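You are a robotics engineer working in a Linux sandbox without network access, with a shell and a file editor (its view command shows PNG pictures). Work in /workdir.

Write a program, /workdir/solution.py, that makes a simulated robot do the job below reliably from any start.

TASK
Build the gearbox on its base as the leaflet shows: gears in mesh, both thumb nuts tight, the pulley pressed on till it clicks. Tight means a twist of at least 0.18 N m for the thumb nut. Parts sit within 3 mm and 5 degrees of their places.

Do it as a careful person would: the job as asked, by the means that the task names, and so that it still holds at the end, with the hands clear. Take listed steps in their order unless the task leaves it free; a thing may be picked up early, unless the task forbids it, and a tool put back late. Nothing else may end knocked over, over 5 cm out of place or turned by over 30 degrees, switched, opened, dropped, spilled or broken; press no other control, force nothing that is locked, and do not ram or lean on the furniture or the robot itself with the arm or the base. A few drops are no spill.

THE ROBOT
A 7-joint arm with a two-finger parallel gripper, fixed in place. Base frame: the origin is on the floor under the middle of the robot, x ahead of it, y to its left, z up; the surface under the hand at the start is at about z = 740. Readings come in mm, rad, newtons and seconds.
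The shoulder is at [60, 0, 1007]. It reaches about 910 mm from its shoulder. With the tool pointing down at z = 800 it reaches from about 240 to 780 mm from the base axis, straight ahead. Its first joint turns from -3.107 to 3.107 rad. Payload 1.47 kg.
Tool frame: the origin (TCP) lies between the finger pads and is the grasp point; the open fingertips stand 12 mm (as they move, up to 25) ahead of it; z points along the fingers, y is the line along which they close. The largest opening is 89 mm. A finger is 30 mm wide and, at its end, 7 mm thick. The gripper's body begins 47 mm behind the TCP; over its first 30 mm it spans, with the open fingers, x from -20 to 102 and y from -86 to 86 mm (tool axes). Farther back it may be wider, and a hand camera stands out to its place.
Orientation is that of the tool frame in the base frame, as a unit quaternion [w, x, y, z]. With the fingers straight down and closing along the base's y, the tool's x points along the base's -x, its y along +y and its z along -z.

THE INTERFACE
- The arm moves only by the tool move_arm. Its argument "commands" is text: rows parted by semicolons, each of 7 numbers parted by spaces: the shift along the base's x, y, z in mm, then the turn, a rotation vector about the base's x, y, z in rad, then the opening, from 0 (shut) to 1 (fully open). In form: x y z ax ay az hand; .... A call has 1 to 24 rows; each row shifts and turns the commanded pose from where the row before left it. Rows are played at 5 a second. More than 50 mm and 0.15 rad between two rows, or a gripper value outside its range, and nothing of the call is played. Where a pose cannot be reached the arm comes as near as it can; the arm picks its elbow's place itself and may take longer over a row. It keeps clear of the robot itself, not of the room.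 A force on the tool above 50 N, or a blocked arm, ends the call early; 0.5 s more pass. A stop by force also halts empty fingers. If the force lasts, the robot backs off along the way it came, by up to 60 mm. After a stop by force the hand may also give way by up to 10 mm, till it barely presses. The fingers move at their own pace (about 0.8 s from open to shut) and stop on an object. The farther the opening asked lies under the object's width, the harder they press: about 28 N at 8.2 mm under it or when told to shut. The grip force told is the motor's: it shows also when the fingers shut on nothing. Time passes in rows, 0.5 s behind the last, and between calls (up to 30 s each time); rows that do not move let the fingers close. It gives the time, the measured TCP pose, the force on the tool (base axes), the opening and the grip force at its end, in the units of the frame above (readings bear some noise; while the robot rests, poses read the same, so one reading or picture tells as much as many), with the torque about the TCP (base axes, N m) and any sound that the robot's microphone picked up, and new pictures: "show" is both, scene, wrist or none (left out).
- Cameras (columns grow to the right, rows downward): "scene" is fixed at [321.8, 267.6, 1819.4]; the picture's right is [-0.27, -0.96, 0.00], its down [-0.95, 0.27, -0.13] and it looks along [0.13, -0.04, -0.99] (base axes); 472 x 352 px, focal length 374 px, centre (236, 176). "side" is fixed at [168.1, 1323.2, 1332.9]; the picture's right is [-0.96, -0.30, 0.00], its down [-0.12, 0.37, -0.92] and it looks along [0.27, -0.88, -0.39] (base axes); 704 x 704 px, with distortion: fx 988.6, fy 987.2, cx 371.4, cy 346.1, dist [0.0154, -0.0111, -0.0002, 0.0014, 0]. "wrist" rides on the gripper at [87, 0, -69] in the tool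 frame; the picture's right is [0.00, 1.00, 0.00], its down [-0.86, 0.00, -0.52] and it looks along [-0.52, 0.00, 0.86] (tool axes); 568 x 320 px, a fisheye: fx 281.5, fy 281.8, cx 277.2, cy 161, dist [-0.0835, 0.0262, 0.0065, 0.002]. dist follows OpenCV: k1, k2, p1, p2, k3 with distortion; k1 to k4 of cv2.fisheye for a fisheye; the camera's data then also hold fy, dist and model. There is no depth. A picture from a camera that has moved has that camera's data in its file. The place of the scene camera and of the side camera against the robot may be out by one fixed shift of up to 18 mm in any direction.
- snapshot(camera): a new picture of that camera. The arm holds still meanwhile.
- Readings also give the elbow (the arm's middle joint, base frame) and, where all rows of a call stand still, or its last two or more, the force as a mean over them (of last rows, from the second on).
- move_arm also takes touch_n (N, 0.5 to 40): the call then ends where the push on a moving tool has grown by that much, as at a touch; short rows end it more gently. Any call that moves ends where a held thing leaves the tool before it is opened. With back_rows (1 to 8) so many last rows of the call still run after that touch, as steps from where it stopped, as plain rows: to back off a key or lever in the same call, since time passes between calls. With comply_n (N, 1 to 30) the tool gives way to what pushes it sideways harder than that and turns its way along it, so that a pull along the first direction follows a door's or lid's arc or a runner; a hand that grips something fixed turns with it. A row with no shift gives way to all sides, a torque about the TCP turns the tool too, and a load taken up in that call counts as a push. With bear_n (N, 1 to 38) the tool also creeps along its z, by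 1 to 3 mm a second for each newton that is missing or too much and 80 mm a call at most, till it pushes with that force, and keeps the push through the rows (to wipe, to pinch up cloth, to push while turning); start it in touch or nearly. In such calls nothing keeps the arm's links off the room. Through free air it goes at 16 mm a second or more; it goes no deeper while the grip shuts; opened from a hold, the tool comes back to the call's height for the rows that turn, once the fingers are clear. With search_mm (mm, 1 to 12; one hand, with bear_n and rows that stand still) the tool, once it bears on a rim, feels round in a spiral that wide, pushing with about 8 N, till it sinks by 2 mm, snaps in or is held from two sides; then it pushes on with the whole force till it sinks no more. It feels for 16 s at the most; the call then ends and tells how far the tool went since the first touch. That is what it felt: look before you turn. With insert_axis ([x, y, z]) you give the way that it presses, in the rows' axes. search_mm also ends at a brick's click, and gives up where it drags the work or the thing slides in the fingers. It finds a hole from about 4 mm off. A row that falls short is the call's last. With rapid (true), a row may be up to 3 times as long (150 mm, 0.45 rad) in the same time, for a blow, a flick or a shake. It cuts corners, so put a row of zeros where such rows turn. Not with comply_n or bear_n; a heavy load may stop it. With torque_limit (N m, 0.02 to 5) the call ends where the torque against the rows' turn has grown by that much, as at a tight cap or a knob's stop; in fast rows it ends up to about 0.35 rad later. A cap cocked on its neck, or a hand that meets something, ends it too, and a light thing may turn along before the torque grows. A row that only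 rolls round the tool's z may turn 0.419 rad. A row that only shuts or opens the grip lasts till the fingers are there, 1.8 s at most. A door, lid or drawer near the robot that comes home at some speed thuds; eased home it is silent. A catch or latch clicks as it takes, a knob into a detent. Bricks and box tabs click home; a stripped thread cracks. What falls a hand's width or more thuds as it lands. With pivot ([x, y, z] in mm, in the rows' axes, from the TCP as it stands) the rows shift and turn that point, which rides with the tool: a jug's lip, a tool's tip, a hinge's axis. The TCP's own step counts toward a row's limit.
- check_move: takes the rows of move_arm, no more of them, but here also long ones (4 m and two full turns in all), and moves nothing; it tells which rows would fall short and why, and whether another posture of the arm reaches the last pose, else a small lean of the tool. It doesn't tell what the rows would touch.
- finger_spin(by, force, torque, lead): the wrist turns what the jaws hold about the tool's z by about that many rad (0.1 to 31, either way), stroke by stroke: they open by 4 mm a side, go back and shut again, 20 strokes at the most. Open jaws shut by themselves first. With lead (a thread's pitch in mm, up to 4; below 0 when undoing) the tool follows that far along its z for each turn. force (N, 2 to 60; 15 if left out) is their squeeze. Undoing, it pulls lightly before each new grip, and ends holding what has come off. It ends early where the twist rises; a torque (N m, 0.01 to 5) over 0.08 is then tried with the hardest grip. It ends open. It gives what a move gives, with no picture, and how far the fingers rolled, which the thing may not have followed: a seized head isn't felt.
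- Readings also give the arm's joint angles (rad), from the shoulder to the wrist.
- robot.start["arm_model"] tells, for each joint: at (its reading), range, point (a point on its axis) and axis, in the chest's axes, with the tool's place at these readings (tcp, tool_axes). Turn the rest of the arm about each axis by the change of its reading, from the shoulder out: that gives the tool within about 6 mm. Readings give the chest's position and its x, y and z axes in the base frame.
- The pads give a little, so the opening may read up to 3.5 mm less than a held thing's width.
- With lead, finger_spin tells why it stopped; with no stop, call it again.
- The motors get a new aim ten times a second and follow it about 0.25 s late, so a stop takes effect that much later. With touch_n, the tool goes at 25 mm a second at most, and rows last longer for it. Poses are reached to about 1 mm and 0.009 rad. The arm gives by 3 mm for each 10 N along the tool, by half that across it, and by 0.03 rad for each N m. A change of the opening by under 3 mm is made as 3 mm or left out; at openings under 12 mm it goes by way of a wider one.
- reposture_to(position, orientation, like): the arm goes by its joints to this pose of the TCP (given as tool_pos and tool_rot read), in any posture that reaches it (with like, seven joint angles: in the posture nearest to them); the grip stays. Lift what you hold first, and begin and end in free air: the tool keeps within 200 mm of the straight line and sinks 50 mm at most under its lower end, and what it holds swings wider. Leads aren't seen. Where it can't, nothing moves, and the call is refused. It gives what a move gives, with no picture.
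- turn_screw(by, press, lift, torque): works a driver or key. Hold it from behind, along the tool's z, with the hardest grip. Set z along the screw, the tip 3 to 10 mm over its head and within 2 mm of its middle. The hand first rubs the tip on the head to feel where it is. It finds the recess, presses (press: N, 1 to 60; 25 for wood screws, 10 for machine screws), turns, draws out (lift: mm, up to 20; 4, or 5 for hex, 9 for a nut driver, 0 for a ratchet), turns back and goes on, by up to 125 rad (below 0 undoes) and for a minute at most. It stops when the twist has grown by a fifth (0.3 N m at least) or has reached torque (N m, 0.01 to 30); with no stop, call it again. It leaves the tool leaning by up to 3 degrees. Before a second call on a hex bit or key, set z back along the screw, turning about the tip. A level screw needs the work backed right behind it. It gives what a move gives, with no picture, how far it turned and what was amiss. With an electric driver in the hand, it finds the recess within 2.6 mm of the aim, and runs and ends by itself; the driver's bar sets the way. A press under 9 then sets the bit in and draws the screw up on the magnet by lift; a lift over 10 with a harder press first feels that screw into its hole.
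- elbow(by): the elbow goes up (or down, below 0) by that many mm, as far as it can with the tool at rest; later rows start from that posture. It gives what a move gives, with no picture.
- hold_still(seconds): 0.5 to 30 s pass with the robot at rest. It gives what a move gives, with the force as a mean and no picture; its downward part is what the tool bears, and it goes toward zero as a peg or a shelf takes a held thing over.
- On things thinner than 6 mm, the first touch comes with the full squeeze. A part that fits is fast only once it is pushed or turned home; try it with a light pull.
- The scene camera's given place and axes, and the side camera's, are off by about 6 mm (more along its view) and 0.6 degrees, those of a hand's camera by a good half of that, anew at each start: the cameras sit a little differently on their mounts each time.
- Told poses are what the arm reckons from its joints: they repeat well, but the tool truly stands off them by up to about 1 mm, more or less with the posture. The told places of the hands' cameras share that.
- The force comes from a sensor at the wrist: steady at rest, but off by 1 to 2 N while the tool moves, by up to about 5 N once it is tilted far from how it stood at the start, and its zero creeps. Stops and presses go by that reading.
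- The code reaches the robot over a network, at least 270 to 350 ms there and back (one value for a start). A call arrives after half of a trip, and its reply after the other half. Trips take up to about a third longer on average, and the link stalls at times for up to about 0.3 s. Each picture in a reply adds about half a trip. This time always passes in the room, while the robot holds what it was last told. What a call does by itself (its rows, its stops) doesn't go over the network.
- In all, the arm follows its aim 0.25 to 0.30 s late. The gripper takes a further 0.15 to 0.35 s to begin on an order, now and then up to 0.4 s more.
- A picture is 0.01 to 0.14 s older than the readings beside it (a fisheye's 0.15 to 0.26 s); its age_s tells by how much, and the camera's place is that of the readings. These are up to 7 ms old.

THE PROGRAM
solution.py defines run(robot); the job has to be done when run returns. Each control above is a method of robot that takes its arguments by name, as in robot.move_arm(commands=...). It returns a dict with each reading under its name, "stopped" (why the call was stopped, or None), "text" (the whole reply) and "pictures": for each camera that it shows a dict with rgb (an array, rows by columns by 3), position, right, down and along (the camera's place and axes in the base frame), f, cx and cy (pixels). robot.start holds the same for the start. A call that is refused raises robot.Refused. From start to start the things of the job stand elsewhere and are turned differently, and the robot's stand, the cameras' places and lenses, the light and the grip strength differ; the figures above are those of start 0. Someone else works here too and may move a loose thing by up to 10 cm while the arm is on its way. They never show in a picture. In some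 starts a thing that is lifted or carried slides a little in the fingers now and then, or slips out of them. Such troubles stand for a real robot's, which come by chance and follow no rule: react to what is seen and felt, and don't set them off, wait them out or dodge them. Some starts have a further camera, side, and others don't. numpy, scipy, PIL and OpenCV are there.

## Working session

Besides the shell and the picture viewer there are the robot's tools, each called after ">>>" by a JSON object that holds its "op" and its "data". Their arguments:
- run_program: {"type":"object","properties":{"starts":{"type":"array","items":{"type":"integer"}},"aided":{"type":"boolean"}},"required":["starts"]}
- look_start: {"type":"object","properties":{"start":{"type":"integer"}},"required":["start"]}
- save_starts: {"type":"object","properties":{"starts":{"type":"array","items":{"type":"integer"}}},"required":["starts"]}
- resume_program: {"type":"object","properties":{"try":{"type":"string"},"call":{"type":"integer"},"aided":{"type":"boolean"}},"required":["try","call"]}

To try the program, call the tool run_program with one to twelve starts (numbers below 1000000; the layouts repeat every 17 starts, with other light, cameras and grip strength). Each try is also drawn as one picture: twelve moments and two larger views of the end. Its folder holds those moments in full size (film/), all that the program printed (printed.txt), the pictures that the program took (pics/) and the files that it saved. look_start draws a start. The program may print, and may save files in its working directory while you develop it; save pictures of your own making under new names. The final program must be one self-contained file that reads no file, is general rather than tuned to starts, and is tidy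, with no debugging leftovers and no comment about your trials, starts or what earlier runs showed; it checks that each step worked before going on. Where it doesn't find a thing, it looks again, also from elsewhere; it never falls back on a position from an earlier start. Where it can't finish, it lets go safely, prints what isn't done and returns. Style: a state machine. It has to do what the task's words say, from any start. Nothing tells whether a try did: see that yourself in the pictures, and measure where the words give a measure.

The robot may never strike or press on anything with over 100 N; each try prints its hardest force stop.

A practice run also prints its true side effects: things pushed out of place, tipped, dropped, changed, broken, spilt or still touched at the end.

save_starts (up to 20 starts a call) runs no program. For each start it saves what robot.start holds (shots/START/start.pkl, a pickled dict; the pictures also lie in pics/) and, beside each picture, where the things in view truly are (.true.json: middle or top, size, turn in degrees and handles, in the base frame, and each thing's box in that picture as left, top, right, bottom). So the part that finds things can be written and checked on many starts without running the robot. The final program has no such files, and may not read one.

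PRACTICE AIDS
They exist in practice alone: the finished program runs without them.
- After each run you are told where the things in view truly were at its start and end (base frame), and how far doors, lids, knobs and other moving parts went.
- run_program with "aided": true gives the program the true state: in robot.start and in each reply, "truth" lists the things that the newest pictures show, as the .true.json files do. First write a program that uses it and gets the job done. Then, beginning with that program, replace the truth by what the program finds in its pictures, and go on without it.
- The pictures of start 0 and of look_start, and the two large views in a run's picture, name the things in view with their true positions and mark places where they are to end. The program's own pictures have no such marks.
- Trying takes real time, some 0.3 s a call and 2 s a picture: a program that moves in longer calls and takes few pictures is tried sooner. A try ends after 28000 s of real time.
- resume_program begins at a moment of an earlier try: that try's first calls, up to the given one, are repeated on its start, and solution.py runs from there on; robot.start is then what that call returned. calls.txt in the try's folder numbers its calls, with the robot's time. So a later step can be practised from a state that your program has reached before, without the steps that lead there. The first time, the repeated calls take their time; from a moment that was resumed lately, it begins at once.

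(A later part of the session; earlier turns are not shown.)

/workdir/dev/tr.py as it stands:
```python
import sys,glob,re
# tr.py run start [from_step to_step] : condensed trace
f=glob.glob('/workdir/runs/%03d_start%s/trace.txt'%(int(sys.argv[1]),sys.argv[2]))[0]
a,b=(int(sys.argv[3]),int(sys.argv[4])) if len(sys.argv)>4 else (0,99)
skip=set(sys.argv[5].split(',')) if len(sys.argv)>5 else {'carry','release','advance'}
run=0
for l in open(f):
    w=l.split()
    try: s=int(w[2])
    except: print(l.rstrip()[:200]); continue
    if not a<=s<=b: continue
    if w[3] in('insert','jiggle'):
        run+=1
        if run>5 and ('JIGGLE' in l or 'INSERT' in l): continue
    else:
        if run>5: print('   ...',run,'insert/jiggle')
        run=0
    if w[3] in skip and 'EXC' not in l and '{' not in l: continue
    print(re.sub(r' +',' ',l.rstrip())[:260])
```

```bash
cd /workdir; python3 dev/tr.py 15 11 16 18 carry,release,advance,choose,grasp | head -50
```

```text
 1268 #582 16 measure ->APPROA thumb nut [ 10.1 217.5 -3.1] T0 s0.69 c0.8 w28.2 sl0 h30 t0 o38.2 True
 1274 #584 16 approach ->GRASP shift [-0. 0.2 0. ] 0.64/T3/z750.4 0.62/T0/z751.0
 1290 #590 16 align ->INSERT dheld [-0.3 -0.2 -0. ] dbase [0.1 0.2 0. ] turn 0.0 [-0.4 -0.2 -0. ]-0/0.49 [-0.8 -0.3 0.6]3/0.54
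 1290 #590 16 insert ->RELEAS h 61.8/61.0 F[ 0.4 -0.5 -0.7] off[0. 0. 0.] turn 0.0 stops 1
 1298 #595 16 verify ->TIGHTE z 0.6 s0.68 views 1
 1300 #596 16 tighten ->VERIFY 0.17 0.16 0.13 0.1 0.09 0.15 0.14 0.16 0.15 0.18 0.16 0.13 0.14 -0.03 -0.03 -0.04
 1653 #645 16 verify ->SEARCH z -3.4 s0.31 views 3
 1661 #648 16 search ->SURVEY missing ['thumb nut'] thumb nut:0.66T47
 1676 #654 16 survey ->CHOOSE missing ['thumb nut'] thumb nut:0.67T47 cpu8
 1725 #671 16 measure ->APPROA thumb nut [-129.7 359.9 -10.9] T47 s0.68 c3.1 w28.2 sl10 h90 t37 o38.2 True
 1741 #674 16 approach ->GRASP shift [ 0.2 -0. 1. ] 0.65/T47/z746.6
 1755 #679 16 search ->SURVEY missing ['thumb nut'] thumb nut:0.72T47
 1771 #685 16 survey ->CHOOSE missing ['thumb nut'] thumb nut:0.69T47 cpu8
 1824 #703 16 measure ->APPROA thumb nut [-129.5 359.7 -10.3] T48 s0.68 c2.9 w28.2 sl20 h91 t28 o38.2 True
 1840 #706 16 approach ->GRASP shift [-0.1 -0.2 0.6] 0.67/T47/z746.8
 1858 #712 16 align ->INSERT dheld [ 0.8 -0.3 0. ] dbase [-0.4 0.1 0. ] turn 0.0 [ 0.8 -0.3 -0. ]-0/0.54 [ 1.3 -0.3 -0.2]4/0.48
 1858 #712 16 insert ->JIGGLE h 68.8/61.0 F[-1. 0. -0.3] off[-0.2 0. 0. ] turn 0.0 stops 2
 1862 #715 16 jiggle ->INSERT h 71.6/61.0 F[-0.6 0.1 -1.3] off[ 0. -1.2 0. ] turn 0.0 stops 0
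 1863 #716 16 insert ->JIGGLE h 68.6/61.0 F[-0.9 0.2 -0.6] off[ 0. -1.2 0. ] turn 0.0 stops 1
 1866 #718 16 jiggle ->INSERT h 71.6/61.0 F[-0.8 0.1 -1.5] off[-0. 1.2 0. ] turn 0.0 stops 0
 1867 #719 16 insert ->JIGGLE h 68.6/61.0 F[-0.6 0.2 -0.7] off[-0. 1.2 0. ] turn 0.0 stops 1
 2079 #863 16 jiggle ->RECOVE h 66.1/61.0 F[-0.8 0.5 -0.3] off[ 1.8 -3.5 0. ] turn 0.0 stops 0
   ... 74 insert/jiggle
 2079 #863 16 recover ->SET_DO
 2083 #864 16 set_down ->CHOOSE
 2093 #868 16 measure ->APPROA thumb nut [-122.2 -2.6 -14.1] T0 s0.62 c1.5 w28.2 sl0 h90 t0 o38.2 True
 2099 #870 16 approach ->GRASP shift [0.2 0.1 0. ] 0.62/T1/z739.9 0.62/T0/z740.0
 2114 #876 16 align ->INSERT dheld [-0.6 -0.2 -0. ] dbase [0.1 0.1 0. ] turn 0.0 [-0.6 -0.2 -0. ]-0/0.60 [-1.6 -0.2 1.1]0/0.63
 2114 #876 16 insert ->JIGGLE h 68.9/61.0 F[-0.9 -0.3 -1.8] off[0. 0. 0.] turn 0.0 stops 1
 2117 #878 16 jiggle ->INSERT h 71.8/61.0 F[-1.5 -0.5 -2.4] off[ 0. -1.2 0. ] turn 0.0 stops 0
 2118 #879 16 insert ->JIGGLE h 69.0/61.0 F[-0.7 -0.1 -1.6] off[ 0. -1.2 0. ] turn 0.0 stops 1
 2120 #881 16 jiggle ->INSERT h 71.9/61.0 F[-1.3 -0.6 -2.3] off[-0. 1.2 0. ] turn 0.0 stops 0
 2122 #882 16 insert ->JIGGLE h 68.7/61.0 F[-1.7 -0.4 -1.5] off[-1.2 0.8 0. ] turn 0.0 stops 5
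 2549 #1119 16 jiggle ->RECOVE h 65.6/61.0 F[-1.7 -0.3 -1.5] off[ 1.1 -3.7 0. ] turn 0.0 stops 0
   ... 74 insert/jiggle
 2549 #1119 16 recover ->SET_DO
 2552 #1120 16 set_down ->CHOOSE
 2562 #1124 16 measure ->APPROA thumb nut [-119.4 -70.2 -14.1] T0 s0.64 c1.5 w28.2 sl0 h90 t0 o38.2 True
 2568 #1126 16 approach ->GRASP shift [-0. 0.2 0. ] 0.62/T2/z739.5 0.60/T0/z740.0
 2582 #1132 16 align ->INSERT dheld [-0.8 -0.2 -0. ] dbase [-0.2 0. 0. ] turn 0.0 [-0.8 -0.2 -0. ]-0/0.61 [-0.5 -0.2 -0.2]4/0.59
 2582 #1132 16 insert ->JIGGLE h 68.7/61.0 F[-0.7 0. -0.4] off[0. 0. 0.] turn 0.0 stops 1
 2585 #1134 16 jiggle ->INSERT h 71.6/61.0 F[-0.5 0.1 -1.7] off[ 0. -1.2 0. ] turn 0.0 stops 0
 2586 #1135 16 insert ->JIGGLE h 68.4/61.0 F[-0.7 -0.2 -0.3] off[ 0. -1.2 0. ] turn 0.0 stops 1
 2589 #1137 16 jiggle ->INSERT h 71.5/61.0 F[-0.8 0.1 -1.1] off[-0. 1.2 0. ] turn 0.0 stops 0
 2590 #1138 16 insert ->JIGGLE h 68.6/61.0 F[-0.6 0.2 -0.4] off[-0. 1.2 0. ] turn 0.0 stops 1
 2730 #1248 16 jiggle ->RECOVE h 66.3/61.0 F[-0.3 -0.4 -0.7] off[ 2.1 -3.6 0. ] turn 0.0 stops 0
   ... 74 insert/jiggle
 2730 #1248 16 recover ->SET_DO
 2733 #1249 16 set_down ->CHOOSE
 2743 #1253 16 measure ->APPROA thumb nut [-120. -69.8 -14.1] T0 s0.58 c1.5 w28.2 sl10 h-30 t10 o38.2 True
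```

```bash
cd /workdir; cat dev/exp4.py dev/exp5.py; cat > /tmp/a.py <<'E'
import pickle,sys,math
from scipy.spatial.transform import Rotation
import numpy as np
def hd(r):
    R=Rotation.from_quat(np.roll(r['tool_rot'],-1)).as_matrix(); return math.degrees(math.atan2(R[1,0],R[0,0]))
for d,a,b in (('012_start16',0,99),('013_start16',0,99),('015_start11',596,645)):
    try: L=pickle.load(open('/workdir/runs/%s/log.pkl'%d,'rb'))
    except Exception as e: print(d,e); continue
    print(d)
    for i,r in list(enumerate(L))[a:b]:
        if r['finger_force']>5 and not r['stopped']: print('  %.0f/%.1f/%.2f'%(hd(r),r['opening'],r['torque'][2]),end='')
        elif r['call']!='move_arm' or r['stopped']: print('\n',i,r['call'][:6],'%.0f'%r['time'],r['tool_pos'][2],'%.0f'%hd(r),r['opening'],r['finger_force'],r['torque'][2],(r['stopped'] or '')[:150],r.get('fingers rolled'),r.get('strokes'),end='')
    print(max(r['finger_force'] for r in L))
E
python3 /tmp/a.py
```

```text
def nut(a): print([ (t['yaw']) for t in a.reply['truth'] if 'nut' in t['name'] or 'plate' in t['name']], 'heard' in a.reply['text'])
def main(robot):
    a = Arm(robot)
    base = reload(a); base = base.moved((-1.3,0.1,0.5),(0,0,.01)); a.mount = a.mount.moved(UP*-0.5); BASEP[0] = base.p
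    for k in range(3): a.move(rest=3); print(a.reply['torque'])
    a.move(grip=0)
    for sgn,n in ((1,12),(-1,32)):
      for k in range(n):
        a.move(a.aim.moved(turn=sgn*UP*3*DEG),show='wrist' if k%4==3 else 'none'); print(round(a.pose.yaw/DEG),a.reply['torque'][2],'H' if 'heard' in a.reply['text'] else '',end='; ')
        if k%4==3: nut(a)
    a.move(grip=42,look=True); nut(a)

def main(robot):
    a = Arm(robot)
    cam=vec(*robot.start['pictures']['side']['position']); p=vec(390,600,930)
    a.move(Frame(vec(470, 50, 1020), tool_axes(0, 25 * DEG)))
    d=unit(cam-(p+UP*90)); R=tool_axes(bearing_of(d),math.asin(d[2]))
    for roll,op in ((0,89),(0,40),(0,14),(90,14),(90,70),(-90,30)):
        a.move(Frame(p,R@rot(UP*roll*DEG)),grip=op,rest=5)
        robot.snapshot(camera='side')
    for h,t,p in [(0,62,(470,0,900)),(60,62,(470,0,900)),(100,55,(470,0,900)),(0,-28,(470,0,900)),(90,-28,(470,0,900)),(130,-28,(470,0,900)),(130,30,(470,0,900)),(-130,45,(470,0,900)),(0,0,(330,0,880)),(0,45,(330,0,880))]:
        g=Frame(vec(*p),tool_axes(h*DEG,t*DEG)); t0=a.reply['time']; a.move(g); print(h,t,p,within_reach(g),a.pose.p-g.p,a.reply['joint angles'],a.reply['elbow'],a.reply['stopped'],round(a.reply['time']-t0))
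    pickle.dump({k:v for k,v in robot.start.items() if k!='pictures'},open('/workdir/dev/start0.pkl','wb'))
012_start16
  -118/28.1/0.03  -119/28.1/0.16  -119/28.1/0.18  -120/28.1/0.19  -121/28.1/0.18  -121/28.1/0.18  -122/28.1/0.20  -123/28.1/0.19  -123/28.1/0.16  -90/31.7/0.03  -90/31.7/0.02  -90/31.7/0.03  -90/31.7/0.02
 22 move_a 888 855.0 -90 31.7 28.6 0.02 stopped in row 14: the force on the tool changed by as much as was asked; the commanded pose now lies on the row's line, as far along as the tool got None None  -90/31.7/0.02  -90/31.7/0.02  -90/31.7/0.02  -90/31.7/0.02  -90/31.1/0.02  -90/31.7/0.0228.6
013_start16
  -118/28.1/0.02  -116/28.1/-0.10  -112/28.1/-0.07  -110/28.1/-0.05  -106/28.1/-0.04  -103/28.1/-0.02  -100/28.1/-0.02  -98/28.1/-0.01  -94/28.1/0.00  -91/28.1/0.01  -88/28.1/-0.01  -86/28.1/0.02  -82/28.1/0.00  -85/28.1/0.02  -88/28.1/0.04  -91/28.1/0.04  -94/28.1/0.07  -97/28.1/0.05  -100/28.1/0.07  -103/28.1/0.08  -106/28.1/0.10  -109/28.1/0.11  -112/28.1/0.13  -115/28.1/0.19  -118/28.1/0.17  -121/28.1/0.23  -124/28.1/0.25  -127/28.1/0.27  -130/27.5/0.21  -133/27.5/0.30  -136/28.1/0.32  -139/28.1/0.26  -142/28.1/0.17  -145/28.1/0.22  -148/27.5/0.21  -151/28.1/0.19  -154/28.1/0.26  -157/28.1/0.28  -160/28.1/0.26  -163/27.5/0.21  -166/28.1/0.28  -169/28.1/0.28  -172/28.1/0.25  18/28.1/-0.01  -176/28.1/0.01  -178/28.1/0.0528.6
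015_start11

 598 finger 1325 849.6 -90 41.6 0.0 -0.03  6.283 3
 600 finger 1351 850.6 -90 42.0 0.0 -0.04  6.283 3
 602 finger 1377 849.5 -90 42.0 0.1 -0.03  6.283 3
 604 finger 1403 850.4 -89 42.0 0.1 -0.02  6.283 3
 606 finger 1429 849.5 -90 42.0 0.1 -0.02  6.283 3
 608 finger 1456 850.5 -90 42.0 0.1 -0.02  6.283 3
 610 finger 1495 849.8 -99 41.6 0.0 -0.03  6.283 4
 612 finger 1536 851.7 -108 42.0 0.0 -0.02  6.283 5
 615 finger 1569 850.6 -90 42.0 0.1 -0.03  6.283 3
 617 finger 1622 850.7 92 42.0 0.0 -0.03 the twist at the wrist rose to the torque asked for 5.934 5  91/28.0/-0.03  88/28.0/0.13  85/28.0/0.11  82/27.6/0.11  79/27.6/0.11  76/28.0/0.17  73/28.0/0.11  70/28.0/0.11  67/27.6/0.17  64/27.6/0.19  61/28.0/0.17  58/28.0/0.16  55/28.0/0.13  52/27.6/0.10  49/27.6/0.09  46/28.0/0.15  43/28.0/0.14  40/28.0/0.16  37/28.0/0.15  34/27.6/0.18  31/28.0/0.16  28/28.0/0.13  25/28.0/0.1428.9
```

```bash
cd /workdir/runs; for d in 015_start0 015_start7 015_start11; do echo $d; ls -l --time-style=+%H:%M:%S $d | awk '{print $6,$7}' | tr '\n' ' '; ls $d/pics | wc -l; tail -1 $d/calls.txt | cut -c1-100; done; ls -l --time-style=+%H:%M:%S 015_start7/pics | awk '{print $6,$7}' | grep png | awk 'NR%12==1'; head -5 015_start7/calls.txt | cut -c1-150
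```

```text
015_start0
  00:00:00 calls.txt 03:26:19 film 00:00:00 film.png 03:25:31 log.pkl 03:25:03 pics 03:25:30 printed.txt 03:25:30 snap.pkl 03:02:43 solution.py 03:25:30 trace.txt 292
332 934.1 s move_arm
015_start7
  00:00:00 calls.txt 04:08:34 film 00:00:00 film.png 04:07:04 log.pkl 04:06:13 pics 04:07:02 printed.txt 04:07:02 snap.pkl 03:02:43 solution.py 04:07:02 trace.txt 422
880 2324.0 s move_arm
015_start11
  00:00:00 calls.txt 05:03:41 film 00:00:00 film.png 05:02:18 log.pkl 04:50:31 pics 05:02:16 printed.txt 05:02:16 snap.pkl 03:02:43 solution.py 05:02:16 trace.txt 386
1734 3552.0 s move_arm
00:00:00 000_scene.png
00:00:00 027_wrist.png
00:00:00 045_wrist.png
00:00:00 079_wrist.png
00:00:00 132_wrist.png
00:00:00 188_wrist.png
00:00:00 492_wrist.png
00:00:00 528_wrist.png
00:00:00 613_wrist.png
00:00:00 625_wrist.png
00:00:00 638_wrist.png
00:00:00 654_wrist.png
00:00:00 667_wrist.png
00:00:00 684_wrist.png
00:00:00 696_wrist.png
00:00:00 730_wrist.png
00:00:00 763_wrist.png
00:00:00 846_wrist.png
1 2.5 s move_arm
2 3.6 s move_arm
3 10.7 s reposture_to
4 11.9 s move_arm
5 18.6 s move_arm
```

```bash
cd /workdir; python3 dev/tr.py 15 0 0 18 carry,release,advance,choose | head -90
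```

```text
 0 #0 0 calibrate ->SURVEY base [584.8 169.2 761.9] mount [-1.7 0.9 4. ] J[ 2.5 -1.6 -1.3 1.7 -1.5 1.8 2.6]
 48 #15 0 survey ->CHOOSE missing ['long standoff'] double ge:0.60T21 hex shaft:0.55 cpu61
 138 #35 0 measure ->APPROA flange bearing [ 5.4 155. -4.4] T0 s0.74 c1.5 w28 sl0 h60 t0 o38.0 True |true [-0.3 0.8 -0.5] T0
 145 #37 0 approach ->GRASP shift [-0.2 -0.1 0. ] 0.76/T1/z751.6 0.72/T0/z751.0
 151 #39 0 grasp ->CARRY opening 27.5 F[ 0.3 0.1 -0.3]
 160 #43 0 align ->INSERT dheld [-0.7 -0.2 0. ] dbase [-0.2 0.2 0. ] turn 0.0 [-0.7 -0.2 -0. ]-0/0.46 [ 0.4 -0.2 -1. ]1/0.48 |true [ 0.1 2.2 -0.2] T0
 160 #43 0 insert ->RELEAS h -4.2/-5.0 F[ 0.6 -2.3 1. ] off[-0. -0. 0.] turn 0.0 stops 1
 174 #49 0 verify ->ADVANC z 0.6 s0.81 views 1 |true [0.2 1.1 0.6] T0
 175 #50 1 measure ->APPROA flange bearing [-124.5 189.9 -4.4] T0 s0.73 c1.5 w28 sl0 h90 t0 o38.0 True |true [-0.2 0.7 -0.5] T0
 182 #52 1 approach ->GRASP shift [ 0.1 -0.3 0. ] 0.75/T1/z751.9 0.67/T0/z751.0
 188 #54 1 grasp ->CARRY opening 28.0 F[ 0. -0.1 -0.1]
 198 #58 1 align ->INSERT dheld [-0.4 -0.3 -0. ] dbase [ 0.1 -0.3 0. ] turn 0.0 [-0.4 -0.3 -0. ]-0/0.73 [-0.1 -0.3 -0.4]-2/0.78 |true [0.3 2.2 0.3] T0
 198 #58 1 insert ->RELEAS h -4.4/-5.0 F[-0.1 -1.9 0.3] off[0. 0. 0.] turn 0.0 stops 0
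 210 #63 1 verify ->ADVANC z 0.1 s0.85 views 1 |true [0.3 0.9 0.6] T0
 212 #64 2 measure ->APPROA flange bearing [-66.3 250.1 -4.4] T0 s0.74 c1.5 w28 sl0 h90 t0 o38.0 True |true [-0.4 0.8 -0.5] T0
 219 #66 2 approach ->GRASP shift [ 0. -0.2 0. ] 0.73/T1/z751.6 0.70/T0/z751.0
 224 #68 2 grasp ->CARRY opening 28.0 F[-0.1 0.1 -0.3]
 235 #72 2 align ->INSERT dheld [-0.4 -0.2 0. ] dbase [0.1 0.1 0. ] turn 0.0 [-0.4 -0.2 0. ]0/0.75 [ 0.1 -0.2 -0.5]-1/0.77 |true [0.2 1.7 0.5] T0
 235 #72 2 insert ->RELEAS h -4.8/-5.0 F[ 2.3 -1.1 0.1] off[-0.2 -0.3 0. ] turn 0.0 stops 3
 252 #80 2 verify ->ADVANC z 0.3 s0.83 views 1 |true [0.3 1.2 0.6] T0
 254 #81 3 measure ->APPROA pinion shaft [ 45.7 380.2 17.1] T0 s0.70 c2.6 w8 sl20 h40 t20 o18.0 True |true [-0.5 0.6 0. ] T0
 263 #83 3 approach ->GRASP shift [-0.2 -0.3 0. ] 0.76/T0/z742.4 0.68/T0/z740.0
 268 #85 3 grasp ->CARRY opening 8.0 F[-0.2 0.7 -0.7]
 280 #89 3 align ->INSERT dheld [-1. -0.1 0. ] dbase [-0.3 0.2 0. ] turn 0.0 [-1.1 -0. -0. ]-0/0.44 [-2. -0.4 0.8]0/0.51 |true [0.4 2.1 0.5] T0
 280 #89 3 insert ->RELEAS h -2.8/-4.0 F[ 0.5 -2.6 1.1] off[-0. -0.1 0. ] turn 0.0 stops 1
 293 #95 3 verify ->CHOOSE z 2.2 s0.53 views 3 |true [0.3 1.1 0.1] T0
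 300 #98 3 measure ->APPROA pinion shaft [ 0.4 38.4 39.1] T0 s0.62 c0.4 w8 sl0 h90 t0 o18.0 True |true [ 0. 1.1 -4. ] T0
 305 #100 3 approach ->GRASP shift [0.1 0. 0. ] 0.58/T0/z760.4 0.53/T0/z762.0
 310 #102 3 grasp ->CARRY opening 8.0 F[ 0.1 0. -0.6]
 319 #106 3 align ->INSERT dheld [-3.7 -0.2 6. ] dbase [ 0.1 -0.2 0. ] turn 0.0 [ 1. -0.1 0. ]-0/0.43 [-3.7 -0.2 6. ]2/0.56 |true [-0.5 4.6 2.1] T0
 319 #106 3 insert ->JIGGLE h 5.9/-4.0 F[-0.4 -0.2 1.4] off[-0.1 -0.1 0. ] turn 0.0 stops 5
 333 #112 3 jiggle ->INSERT h 8.8/-4.0 F[ 0.1 -0.1 -0.1] off[-0. -1.2 0. ] turn 0.0 stops 0
 334 #113 3 insert ->RELEAS h -3.5/-4.0 F[ 0. -1.3 0.3] off[ 0. -1.3 0. ] turn 0.0 stops 1
 346 #119 3 verify ->ADVANC z 9.2 s0.52 views 2 |true [0.2 1.3 0.1] T0
 350 #121 4 measure ->APPROA plain shaft [ 57.4 250.4 24.1] T0 s0.72 c0.8 w8 sl10 h60 t10 o18.0 True |true [-0.1 0.4 1. ] T0
 358 #123 4 approach ->GRASP shift [-0.1 -0. 0. ] 0.66/T0/z753.0 0.61/T0/z751.0
 363 #125 4 grasp ->CARRY opening 8.0 F[0.2 0.2 0. ]
 374 #129 4 align ->INSERT dheld [-1.6 -0.3 -0.1] dbase [0.1 0.3 0. ] turn 0.0 [-1.6 -0.2 -0. ]-0/0.45 [-1.7 -0.2 -0.1]1/0.50 |true [-0.4 2.3 0.6] T0
 374 #129 4 insert ->RELEAS h -4.2/-4.0 F[-0.1 -2.7 0.6] off[ 0. -0.4 0. ] turn 0.0 stops 4
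 394 #138 4 verify ->ADVANC z 1.5 s0.74 views 1 |true [0.2 0.5 0.1] T0
 395 #139 5 measure ->APPROA hex shaft [ 57.5 189.8 33.6] T0 s0.49 c0.4 w8 sl0 h90 t0 o18.0 True |true [-0.3 0.7 -1.6] T0
 402 #141 5 approach ->GRASP shift [-0.1 0. -0.4] 0.58/T0/z753.2 0.49/T0/z751.0
 409 #143 5 grasp ->CARRY opening 8.0 F[0.3 0.2 0. ]
 421 #147 5 align ->INSERT dheld [ 0.2 -0.3 -0. ] dbase [ 0. -0.6 0. ] turn 0.0 [ 0.2 -0.3 -0. ]-0/0.56 [-0.3 -0.3 0.5]-0/0.55 |true [-0.3 0.7 -1.4] T0
 421 #147 5 insert ->RELEAS h -3.1/-4.0 F[0.3 0.1 0.9] off[0. 0. 0.] turn 0.0 stops 1
 433 #152 5 verify ->ADVANC z 0.7 s0.54 views 1 |true [0.3 0.5 0.1] T0
 435 #153 6 measure ->APPROA wide spacer [-122.4 -380.5 -15.9] T0 s0.63 c1.5 w18 sl0 h80 t0 o28.0 True |true [0.6 0.6 0. ] T0
 443 #155 6 approach ->GRASP shift [-0.1 -0.4 0. ] 0.66/T2/z740.7 0.62/T0/z740.0
 448 #157 6 grasp ->CARRY opening 17.9 F[ 0.1 -0.1 0.3]
 460 #161 6 align ->INSERT dheld [-0.5 -0.1 -0. ] dbase [0.1 0.3 0. ] turn 0.0 [-0.5 -0.1 -0. ]-0/0.14 [ 2.1 -0.3 -2.9]8/0.15 |true [-0.6 1.6 0.4] T5
 460 #161 6 insert ->RELEAS h 10.0/10.0 F[ 0. -0.2 0.9] off[0. 0. 0.] turn 0.0 stops 0
 470 #166 6 verify ->ADVANC z -1.8 s0.52 views 1 |true [0.2 2.2 0.1] T0
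 476 #169 7 measure ->APPROA double gear [-126.2 -141.2 -1.3] T20 s0.62 c1.2 w28 sl0 h92 t20 o38.0 True |true [0.3 1. 0.3] T21
 482 #171 7 approach ->GRASP shift [ 0. -0.1 0.8] 0.54/T20/z750.2
 489 #173 7 grasp ->CARRY opening 27.5 F[ 0.4 -0.6 -0.2]
 499 #177 7 align ->INSERT dheld [ 0.3 -0.1 0. ] dbase [0.3 0. 0. ] turn 4.2 [ 0.3 -0. 0. ]-0/0.38 [-0.6 -0.1 0.9]-1/0.41 |true [-0.7 0.8 -1.1] T1
 499 #177 7 insert ->RELEAS h 10.6/10.0 F[-0.6 -0.2 2.7] off[0. 0. 0.] turn 4.2 stops 0
 515 #183 7 verify ->ADVANC z 0.4 s0.34 views 1 |true [-0.2 0.7 0.1] T0
 523 #186 8 measure ->APPROA narrow spacer [-108.5 -282.7 -4.9] T0 s0.77 c1.3 w14 sl0 h90 t0 o24.0 True |true [0.3 0.4 0. ] T0
 531 #188 8 approach ->GRASP shift [-0. -0.2 0. ] 0.76/T2/z751.7 0.73/T0/z751.0
 537 #190 8 grasp ->CARRY opening 14.1 F[ 0.3 -0.3 0.4]
 548 #194 8 align ->INSERT dheld [-2. -0.3 1.5] dbase [-0.6 -0.3 0. ] turn 0.0 [-0.4 -0.1 -0. ]-0/0.31 [-2. -0.3 1.5]-3/0.40 |true [0.4 2.9 1.6] T1
 548 #194 8 insert ->RELEAS h 34.9/34.0 F[ 0.2 -1.3 2.6] off[ 0.1 -0.3 0. ] turn 0.0 stops 3
 564 #203 8 verify ->ADVANC z -1.2 s0.41 views 1 |true [0.4 2. 0.1] T0
 571 #206 9 measure ->APPROA output gear [ 123.1 -357.6 -9.9] T0 s0.58 c0.7 w22 sl0 h90 t0 o32.0 True |true [0.3 0.6 0. ] T0
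 578 #208 9 approach ->GRASP shift [-0.1 -0.2 0. ] 0.57/T1/z740.6 0.55/T0/z740.0
 584 #210 9 grasp ->CARRY opening 22.1 F[ 0.3 -0.2 0.2]
 595 #214 9 align ->INSERT dheld [-0.5 -0.3 0. ] dbase [0.1 0.5 0. ] turn -0.7 [-0.4 -0.3 0. ]0/0.44 [-0.9 -0.2 0.2]-1/0.47 |true [0.1 1. 0.3] T0
 595 #214 9 insert ->JIGGLE h 36.0/22.0 F[ 0.2 -0.2 0.9] off[0. 0. 0.] turn -0.7 stops 1
 604 #217 9 jiggle ->INSERT h 39.2/22.0 F[ 0.2 -0.2 0. ] off[0. 0. 0.] turn 13.2 stops 0
 605 #218 9 insert ->JIGGLE h 36.6/22.0 F[ 0.4 -0.7 1.1] off[0. 0. 0.] turn 13.2 stops 1
 609 #220 9 jiggle ->INSERT h 39.0/22.0 F[ 0.3 -0.1 0. ] off[0. 0. 0.] turn 27.0 stops 0
 610 #221 9 insert ->JIGGLE h 36.2/22.0 F[ 0.3 -0.4 0.7] off[0. 0. 0.] turn 27.0 stops 1
 682 #260 9 insert ->RELEAS h 22.0/22.0 F[-0.1 0.2 0. ] off[0. 0. 0.] turn -17.8 stops 1
   ... 31 insert/jiggle
 694 #265 9 verify ->ADVANC z 1.1 s0.46 views 1 |true [0.4 1. 0.1] T0
 695 #266 10 measure ->APPROA long standoff [ 57. -226.2 13.1] T0 s0.71 c0.4 w14 sl0 h90 t0 o24.0 True |true [0.3 0.8 0. ] T0
 703 #268 10 approach ->GRASP shift [-0. -0. 0.] 0.70/T1/z751.1 0.68/T0/z751.0
 708 #270 10 grasp ->CARRY opening 14.1 F[0.1 0.1 0. ]
 720 #274 10 align ->INSERT dheld [-0.5 -0.3 -0. ] dbase [-0.1 -0.2 0. ] turn 0.0 [-0.5 -0.3 0. ]-0/0.22 [ 5.2 -0.1 -5.4]-5/0.27 |true [0.3 1.9 0.4] T0
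 720 #274 10 insert ->RELEAS h -0.1/0.0 F[0.5 0. 0.5] off[0. 0. 0.] turn 0.0 stops 0
 730 #279 10 verify ->ADVANC z -0.4 s0.57 views 1 |true [-0.8 0.8 0.1] T0
 731 #280 11 survey ->CHOOSE missing ['long standoff'] thumb nut:0.46 cpu17
 782 #297 11 survey ->CHOOSE missing ['long standoff'] thumb nut:0.49 cpu24
 846 #314 11 survey ->CHOOSE missing ['long standoff'] thumb nut:0.46 cpu18
 917 #331 11 survey ->FINISH missing ['long standoff'] thumb nut:0.46
 917 #331 11 finish ->END
```

```bash
cd /workdir/runs; stat -c '%w %n' 015_*/trace.txt; for f in $(ls 015_start11/pics/*.png | awk 'NR%16==0'); do n=$(basename $f | cut -d_ -f1); echo $(stat -c '%w' $f | cut -c12-19) $n $(awk -v n=$((10#$n)) '$1==n{print $2}' 015_start11/calls.txt); done | sort; stat -c '%w %y %n' 005_*/printed.txt | cut -c12-19,47-56,72-; nproc; uptime
```

```text
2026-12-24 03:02:43.967384043 +0000 015_start0/trace.txt
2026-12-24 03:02:43.870688809 +0000 015_start11/trace.txt
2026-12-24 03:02:44.154688796 +0000 015_start7/trace.txt
03:04:01 029 84.4
03:06:22 061 196.9
03:10:43 148 429.5
03:12:47 185 527.6
03:17:17 266 685.4
03:36:06 586 1280.2
03:38:32 639 1645.3
03:51:19 718 1865.7
03:52:02 736 1887.9
03:52:45 757 1917.2
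04:04:02 939 2210.4
04:28:36 1195 2661.4
01:31:31 01:31:51. 005_start10/printed.txt
01:31:30 01:31:51. 005_start11/printed.txt
01:31:06 01:31:32. 005_start12/printed.txt
01:30:38 01:31:02. 005_start3/printed.txt
01:31:06 01:31:31. 005_start33/printed.txt
01:31:06 01:31:45. 005_start4/printed.txt
01:30:37 01:31:00. 005_start5/printed.txt
01:30:40 01:31:04. 005_start7/printed.txt
01:31:02 01:31:26. 005_start8/printed.txt
01:30:38 01:31:01. 005_start9/printed.txt
2
 05:05:44 up  3:50,  0 users,  load average: 0.03, 0.02, 0.00
```

```bash
cd /workdir; python3 dev/tr.py 15 11 0 15 carry,release,advance,choose,grasp,approach | cut -c1-190 | sed -e 's/dbase.*turn/t/' 
```

```text
 0 #0 0 calibrate ->SURVEY base [584.8 20.1 761.6] mount [-2.7 0.3 2. ] J[ 2.2 -0.6 -2. 1.9 -0.6 1. 2. ]
 45 #15 0 survey ->CHOOSE missing [] output ge:0.59T12 flange be:0.53 thumb nut:0.66T47 pinion sh:0.62T88 cpu29
 132 #35 0 measure ->APPROA flange bearing [-75.8 238.2 -4.1] T0 s0.74 c1.6 w28 sl0 h90 t0 o38.0 True |true [-0. 0.7 -0.5] T0
 154 #43 0 align ->INSERT dheld [ 0.2 -0.1 0. ] t 0.0 [ 0.1 -0.1 -0. ]-0/0.59 [ 0.5 -0.1 -0.4]1/0.59 |true [-0.4 1.1 -0.2] T0
 154 #43 0 insert ->RELEAS h -4.2/-5.0 F[-0.3 -0.2 2.8] off[0. 0. 0.] turn 0.0 stops 0
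 165 #48 0 verify ->ADVANC z -0.2 s0.76 views 1 |true [0.3 1. 0.9] T0
 166 #49 1 measure ->APPROA flange bearing [-24.9 258.7 -4.1] T0 s0.78 c1.5 w28 sl0 h90 t0 o38.0 True |true [ 0.1 0.7 -0.5] T0
 188 #57 1 align ->INSERT dheld [ 0.3 -0.1 -0. ] t 0.0 [ 0.2 -0.1 -0. ]-0/0.75 [ 0. -0.1 0.1]-2/0.79 |true [ 0.2 1.1 -0.2] T0
 188 #57 1 insert ->RELEAS h -4.7/-5.0 F[-0.1 0.1 0.7] off[0. 0. 0.] turn 0.0 stops 1
 199 #62 1 verify ->ADVANC z 0.1 s0.83 views 1 |true [0.3 0.4 0.9] T0
 200 #63 2 measure ->APPROA flange bearing [-20.5 381.9 -15.1] T0 s0.81 c1.5 w28 sl0 h90 t0 o38.0 True |true [-0.1 0.5 -0.5] T0
 224 #71 2 align ->INSERT dheld [-0.2 -0.1 0. ] t 0.0 [-0.2 -0.1 -0. ]-0/0.76 [-0.3 -0.1 0. ]-1/0.76 |true [ 0.3 1.5 -0.1] T0
 224 #71 2 insert ->RELEAS h -4.2/-5.0 F[ 0.4 -2.3 0.8] off[-0. -0.1 0. ] turn 0.0 stops 1
 236 #77 2 verify ->ADVANC z 0.1 s0.87 views 1 |true [0.2 0.8 0.9] T0
 238 #78 3 measure ->APPROA pinion shaft [ -9. 302.3 3.6] T89 s0.59 c10.5 w28 sl60 h183 t31 o38.0 True |true [0.2 0.1 1.8] T85
 278 #88 3 align ->INSERT dheld [ 0.2 -0.6 -0. ] t 0.0 [ 0.3 -0.6 -0.1]0/0.39 [ 1.2 -0.8 -1.2]-0/0.38 |true [-0.3 1.7 0.1] T5
 278 #88 3 insert ->RELEAS h 2.4/1.2 F[2.5 1.9 1.6] off[0.2 0.1 0. ] turn 0.0 stops 1
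 291 #94 3 verify ->ADVANC z 1.1 s0.61 views 1 |true [-0. 0.5 0.4] T0
 292 #95 4 measure ->APPROA plain shaft [ 56.4 249.4 24.4] T0 s0.67 c0.4 w8 sl0 h90 t0 o18.0 True |true [0.5 0.6 1. ] T0
 321 #104 4 align ->INSERT dheld [-1.4 -0.3 0.1] t 0.0 [-1.3 -0.6 0. ]-0/0.23 [-1.4 -0.3 0.1]1/0.29 |true [0.6 2.2 0.7] T0
 321 #104 4 insert ->RELEAS h -3.8/-4.0 F[ 0.9 -2.5 0.6] off[0.1 0. 0. ] turn 0.0 stops 1
 335 #110 4 verify ->ADVANC z 0.2 s0.60 views 1 |true [0.1 0.5 0.4] T0
 336 #111 5 measure ->APPROA hex shaft [ 57. 189.9 31.4] T0 s0.66 c0.4 w8 sl0 h90 t0 o18.0 True |true [0.1 0.6 1. ] T0
 359 #119 5 align ->INSERT dheld [-0.7 -0.1 -0. ] t 0.0 [-0.7 -0.1 -0. ]-0/0.55 [-0.6 -0.1 -0.5]1/0.61 |true [0.6 2.3 1.3] T0
 359 #119 5 insert ->RELEAS h -3.9/-4.0 F[0.1 0.2 0.3] off[0. 0. 0.] turn 0.0 stops 0
 370 #124 5 verify ->ADVANC z -0.3 s0.52 views 1 |true [0.3 1.4 0.4] T0
 371 #125 6 measure ->APPROA wide spacer [ 88.4 -354.3 -15.6] T0 s0.75 c1.5 w18 sl0 h80 t0 o28.0 True |true [1. 1.3 0. ] T0
 396 #133 6 align ->INSERT dheld [-5.3 0.3 4.1] t 0.0 [ 0. -0. -0.]0/0.16 [-5.2 0.3 4.1]-7/0.21 |true [-0.7 6.6 4. ] T1
 396 #133 6 insert ->RELEAS h 8.1/10.0 F[ 0.8 -2.9 1.3] off[ 0.1 -1.3 0. ] turn 0.0 stops 2
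 410 #141 6 verify ->ADVANC z 0.0 s0.47 views 1 |true [0.2 1. 0.4] T0
 417 #144 7 measure ->APPROA double gear [-151.2 -271. 1.4] T0 s0.70 c0.9 w28 sl0 h70 t0 o38.0 True |true [0.5 0.5 0. ] T0
 440 #152 7 align ->INSERT dheld [-0.2 -0.1 0. ] t -3.8 [-0.3 -0.1 -0. ]-0/0.45 [-0.2 -0.1 -0.3]-1/0.46 |true [-0.1 0.6 0.9] T0
 440 #152 7 insert ->RELEAS h 10.1/10.0 F[ 0.1 -0.2 0.1] off[0. 0. 0.] turn -3.8 stops 0
 456 #158 7 verify ->ADVANC z 0.4 s0.37 views 1 |true [-0.1 1.2 0.4] T0
 457 #159 8 measure ->APPROA narrow spacer [ 35.7 -272.2 -4.6] T0 s0.83 c0.9 w14 sl0 h90 t0 o24.0 True |true [0.2 0.3 0. ] T0
 480 #167 8 align ->INSERT dheld [-0.1 0.1 -0. ] t 0.0 [-0.1 0.1 0. ]-0/0.38 [ 0.2 -0. -0.5]-4/0.40 |true [-0.3 0.4 0.2] T1
 480 #167 8 insert ->RELEAS h 34.6/34.0 F[0. 0.3 0. ] off[0. 0. 0.] turn 0.0 stops 1
 489 #172 8 verify ->ADVANC z -0.1 s0.40 views 1 |true [0.1 0.5 0.4] T0
 495 #175 9 measure ->APPROA output gear [-140.8 -366.8 -4. ] T13 s0.60 c1.0 w22 sl0 h-99 t13 o32.0 True |true [-0. 0.3 0.4] T13
 528 #185 9 align ->INSERT dheld [ 0. -0.3 0. ] t 1.9 [-0. -0.3 0. ]-0/0.45 [-0.5 -0.2 0.3]-1/0.47 |true [0.2 0.8 0.6] T1
 528 #185 9 insert ->JIGGLE h 36.2/22.0 F[-0.1 -0.1 0.6] off[0. 0. 0.] turn 1.9 stops 1
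 537 #188 9 jiggle ->INSERT h 39.1/22.0 F[ 0.3 0. -0.1] off[0. 0. 0.] turn 15.8 stops 0
 538 #189 9 insert ->JIGGLE h 36.0/22.0 F[-0.2 -0.1 0.8] off[0. 0. 0.] turn 15.8 stops 1
 542 #191 9 jiggle ->INSERT h 38.7/22.0 F[0.3 0. 0. ] off[0. 0. 0.] turn 29.6 stops 0
 542 #192 9 insert ->JIGGLE h 35.9/22.0 F[0. 0. 0.9] off[0. 0. 0.] turn 29.6 stops 1
 579 #213 9 insert ->RELEAS h 21.9/22.0 F[0.1 0.1 0.5] off[0. 0. 0.] turn -20.5 stops 0
   ... 19 insert/jiggle
 590 #218 9 verify ->ADVANC z 0.2 s0.45 views 1 |true [0.2 0.2 0.4] T0
 598 #221 10 measure ->APPROA long standoff [ 38.1 -174.9 13.4] T0 s0.65 c0.4 w14 sl0 h-50 t0 o24.0 True |true [ 0.2 -0.4 0. ] T0
 624 #230 10 align ->INSERT dheld [ 2.5 0.1 -3.2] t 0.0 [-0.8 -0.3 -0. ]-0/0.23 [ 2.5 0.1 -3.2]-3/0.30 |true [-0.2 -1.9 -2.2] T0
 624 #230 10 insert ->JIGGLE h 2.9/0.0 F[0.1 3.5 4.4] off[0.3 1.8 0. ] turn 0.0 stops 3
 636 #236 10 jiggle ->INSERT h 5.2/0.0 F[ 2.6 3.2 -1.8] off[ 0. -1.2 0. ] turn 0.0 stops 0
 638 #237 10 insert ->JIGGLE h 3.0/0.0 F[-0.9 2.1 5.2] off[0. 0.4 0. ] turn 0.0 stops 3
 648 #243 10 jiggle ->INSERT h 5.3/0.0 F[ 2.1 2.9 -1.4] off[-0. 1.2 0. ] turn 0.0 stops 0
 649 #244 10 insert ->JIGGLE h 3.0/0.0 F[0.1 0.4 5.4] off[0.2 1.5 0. ] turn 0.0 stops 3
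 1038 #488 10 jiggle ->RECOVE h 2.7/0.0 F[0. 0.5 0.5] off[ 2.1 -3.1 0. ] turn 0.0 stops 0
   ... 74 insert/jiggle
 1038 #488 10 recover ->SET_DO
 1042 #489 10 set_down ->CHOOSE
 1052 #493 10 measure ->APPROA long standoff [-119.9 -71.5 2.4] T0 s0.70 c0.7 w14 sl0 h90 t0 o24.0 True |true [0.1 1. 0. ] T0
 1073 #501 10 align ->INSERT dheld [-0. -0.2 -0. ] t 0.0 [-0. -0.2 -0. ]0/0.39 [ 0.3 -0.2 -0.3]-0/0.40 |true [0.6 0.7 0.3] T0
 1073 #501 10 insert ->RELEAS h 0.4/0.0 F[0. 0.4 1.7] off[0. 0. 0.] turn 0.0 stops 0
 1082 #506 10 verify ->ADVANC z -0.1 s0.49 views 1 |true [0.9 0.5 0.4] T0
 1083 #507 11 measure ->APPROA long standoff [ 37.1 -223.1 13.4] T0 s0.71 c0.7 w14 sl0 h-50 t0 o24.0 True |true [ 0.2 -0.4 0. ] T0
 1112 #517 11 align ->INSERT dheld [-0.2 0. -0. ] t 0.0 [-0.2 0. -0. ]0/0.29 [ 2.5 -0. -2.2]-1/0.30 |true [-0.4 0.4 0.6] T1
 1112 #517 11 insert ->RELEAS h -0.0/0.0 F[0.2 0. 0.6] off[0. 0. 0.] turn 0.0 stops 0
 1121 #522 11 verify ->ADVANC z -0.1 s0.49 views 1 |true [0.3 0.3 0.4] T0
 1122 #523 12 measure ->APPROA bearing plate [ -34.8 -245.7 2. ] T0 s0.86 c1.4 w56 sl0 h89 t0 o66.0 True |true [0.6 0.9 0.3] T0
 1144 #531 12 align ->INSERT dheld [-0.4 -0.1 0. ] t 0.1 [-0.4 -0.1 -0. ]-0/0.68 [-0.4 -0.1 -0.1]0/0.71 |true [-0. 1.4 0.2] T1
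 1144 #531 12 insert ->RELEAS h 48.5/48.0 F[-0.1 0.3 2. ] off[0. 0. 0.] turn 0.1 stops 0
 1156 #537 12 verify ->ADVANC z 0.5 s0.63 views 1 |true [0.8 1.3 0.4] T0
 1164 #540 13 measure ->APPROA flange bearing [-114.3 176.5 -4.1] T0 s0.79 c1.7 w28 sl0 h90 t0 o38.0 True |true [ 0.1 0.8 -0.5] T0
 1186 #548 13 align ->INSERT dheld [ 0.1 -0.1 -0. ] t 0.0 [ 0.1 -0.2 -0. ]-0/0.76 [-0.4 -0.2 0.4]-1/0.76 |true [0.5 1.6 0.5] T0
 1186 #548 13 insert ->RELEAS h 49.2/49.2 F[-0.2 0.3 -0.2] off[0. 0. 0.] turn 0.0 stops 0
 1197 #553 13 verify ->ADVANC z 0.0 s0.76 views 1 |true [-0.3 1. -0.1] T0
 1198 #554 14 measure ->APPROA flange bearing [-32.4 310.9 -4.1] T0 s0.77 c1.4 w28 sl0 h90 t0 o38.0 True |true [-0.1 0.5 -0.5] T0
 1220 #562 14 align ->INSERT dheld [ 0.2 -0.1 0. ] t 0.0 [ 0.1 -0.1 -0. ]-0/0.73 [-0.2 -0.1 0.3]-1/0.74 |true [ 0.3 0.8 -0. ] T0
 1220 #562 14 insert ->RELEAS h 49.5/49.5 F[0.7 0.5 0.5] off[0. 0. 0.] turn 0.0 stops 0
 1231 #567 14 verify ->ADVANC z 0.0 s0.77 views 1 |true [-0.2 1.2 -0.1] T0
 1232 #568 15 measure ->APPROA flange bearing [ 48. 380.5 -15.1] T0 s0.82 c1.8 w28 sl0 h90 t0 o38.0 True |true [-0.2 0.6 -0.5] T0
 1255 #576 15 align ->INSERT dheld [-0.1 -0.1 0. ] t 0.0 [-0.1 -0.1 -0. ]-0/0.73 [-0.2 -0.1 0.1]-1/0.73 |true [-0.1 0.9 0.3] T0
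 1255 #576 15 insert ->RELEAS h 49.9/50.1 F[ 0.1 -0.7 -0.4] off[0. 0. 0.] turn 0.0 stops 0
 1266 #581 15 verify ->ADVANC z 0.1 s0.72 views 1 |true [ 0.4 1.5 -0.1] T0
```

```bash
cd /workdir; for s in 0 7 11; do grep -E "^ *[0-9]+ #[0-9]+ +9 insert" runs/015_start$s/trace.txt | sed -E 's/.* h ([0-9.]+).*turn ([-0-9.]+).*/\2:\1/' | tr '\n' ' '; echo; done; cat > /tmp/a.py <<'E'
import pickle,sys,math
L=pickle.load(open('/workdir/runs/015_start7/log.pkl','rb'))
for i in list(range(551,557))+list(range(583,587))+list(range(643,648)):
    r=L[i]; print(i,r['tag'],r['tool_pos'],r['opening'],r['contact_force'],r['torque'],(r['stopped'] or '')[:50])
L=pickle.load(open('/workdir/runs/015_start11/log.pkl','rb'))
for i in list(range(674,680)):
    r=L[i]; print(i,r['tag'],r['tool_pos'],r['opening'],r['contact_force'],r['torque'],(r['stopped'] or '')[:50])
L=pickle.load(open('/workdir/runs/015_start0/log.pkl','rb'))
for i in list(range(0,8)):
    r=L[i]; print(i,r['call'],r['tool_pos'],r['joint angles'])
E
python3 /tmp/a.py
```

```text
-0.7:36.0 13.2:36.6 27.0:36.2 -28.4:36.0 -14.5:35.2 -0.7:36.1 4.6:36.2 18.4:36.3 32.3:36.2 -23.1:35.6 -9.3:36.0 4.6:36.1 9.8:36.4 23.7:36.3 -31.7:35.9 -17.8:22.0 
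5.6:35.9 19.4:36.1 33.3:36.0 -22.1:35.4 -8.3:35.2 5.6:36.0 10.8:36.2 24.7:36.0 -30.7:35.9 -16.9:35.1 -3.0:35.8 10.8:36.0 16.1:36.2 29.9:36.1 -25.4:35.8 -11.6:22.1 
1.9:36.2 15.8:36.0 29.6:35.9 -25.8:35.7 -11.9:35.7 1.9:36.1 7.2:36.4 21.0:36.1 -34.4:36.0 -20.5:21.9 
551 11 approach [697.2, -216.9, 883.1] 23.7 [-0.8, -0.1, 0.3] [0.04, -0.1, -0.04] 
552 11 approach [696.8, -217.3, 838.2] 23.7 [-0.5, 0.0, 0.4] [0.02, -0.07, -0.03] 
553 11 grasp [697.4, -217.3, 787.8] 23.7 [-0.2, -0.1, 0.8] [0.05, -0.05, -0.03] stopped in row 14: the force on the tool changed b
554 11 grasp [697.1, -216.8, 873.1] 23.7 [-0.2, 0.0, -0.2] [0.02, -0.02, -0.04] 
555 11 grasp [697.1, -216.9, 872.8] 88.8 [-0.4, -0.2, -0.1] [0.05, -0.06, -0.04] 
556 11 search [732.5, -234.3, 880.0] 88.8 [-0.6, -0.4, 1.0] [0.06, -0.02, -0.03] 
583 11 grasp [696.9, -216.6, 787.4] 23.7 [-0.8, 0.5, 0.6] [0.04, -0.04, -0.04] stopped in row 14: the force on the tool changed b
584 11 grasp [696.5, -216.1, 873.1] 23.7 [-0.7, 0.1, 0.0] [-0.01, -0.09, -0.05] 
585 11 grasp [696.5, -216.5, 873.1] 88.8 [-0.7, 0.0, 0.1] [0.01, -0.09, -0.05] 
586 11 search [732.9, -236.3, 880.3] 88.8 [-0.5, -0.5, 1.0] [0.07, -0.01, -0.03] 
643 11 grasp [696.7, -215.7, 782.9] 24.4 [-0.2, 0.3, 0.9] [-0.03, -0.03, -0.04] 
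644 11 grasp [697.1, -214.4, 783.4] 14.0 [0.6, 2.4, 1.0] [0.06, -0.07, -0.05] 
645 11 grasp [696.8, -215.4, 799.2] 14.0 [-0.5, 0.0, 0.4] [0.01, -0.07, -0.05] 
646 11 carry [634.1, -116.7, 809.8] 14.0 [4.3, -2.2, 1.8] [0.07, -0.04, -0.07] 
647 11 insert [634.1, -116.7, 809.7] 14.0 [3.6, -2.2, 0.7] [0.03, -0.04, -0.07] 
674 16 approach [453.8, 404.1, 882.6] 38.4 [0.9, 0.8, 2.9] [0.13, 0.12, -0.12] 
675 16 approach [453.9, 403.7, 791.8] 38.4 [0.6, 1.0, 2.7] [0.1, 0.07, -0.09] 
676 16 grasp [455.6, 399.0, 786.4] 38.4 [0.9, 0.8, 2.6] [0.09, 0.1, -0.12] stopped in row 5: the force on the tool changed by
677 16 grasp [454.6, 399.3, 877.5] 38.4 [0.3, 0.8, 2.1] [0.05, 0.03, -0.07] 
678 16 grasp [454.7, 399.3, 877.4] 88.8 [0.7, 0.8, 2.8] [0.12, 0.08, -0.1] 
679 16 search [539.6, 321.6, 880.5] 88.8 [0.3, 0.0, 1.0] [-0.07, 0.03, -0.02] 
0 move_arm [469.2, 40.4, 1024.2] [-0.707, -0.696, 0.7, 2.47, 0.585, 0.885, -0.098]
1 move_arm [470.9, 50.1, 1020.2] [-0.628, -0.682, 0.677, 2.506, 0.565, 0.81, -0.29]
2 reposture_to [470.6, 49.9, 1020.0] [0.93, -0.684, -0.674, 2.491, -0.696, 0.878, 0.654]
3 move_arm [470.7, 49.6, 1020.0] [0.929, -0.684, -0.674, 2.492, -0.696, 0.876, 0.654]
4 move_arm [583.0, 112.9, 862.2] [1.984, -1.134, -1.735, 1.983, -0.649, 0.899, -1.114]
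5 move_arm [573.1, 147.8, 856.9] [2.356, -0.871, -1.813, 1.874, -0.923, 1.189, -1.311]
6 move_arm [607.8, 183.4, 876.4] [2.883, -0.862, -2.136, 1.396, -0.826, 1.531, -0.33]
7 move_arm [573.3, 173.1, 856.9] [2.609, -0.597, -2.147, 1.871, -0.595, 1.004, 0.717]
```

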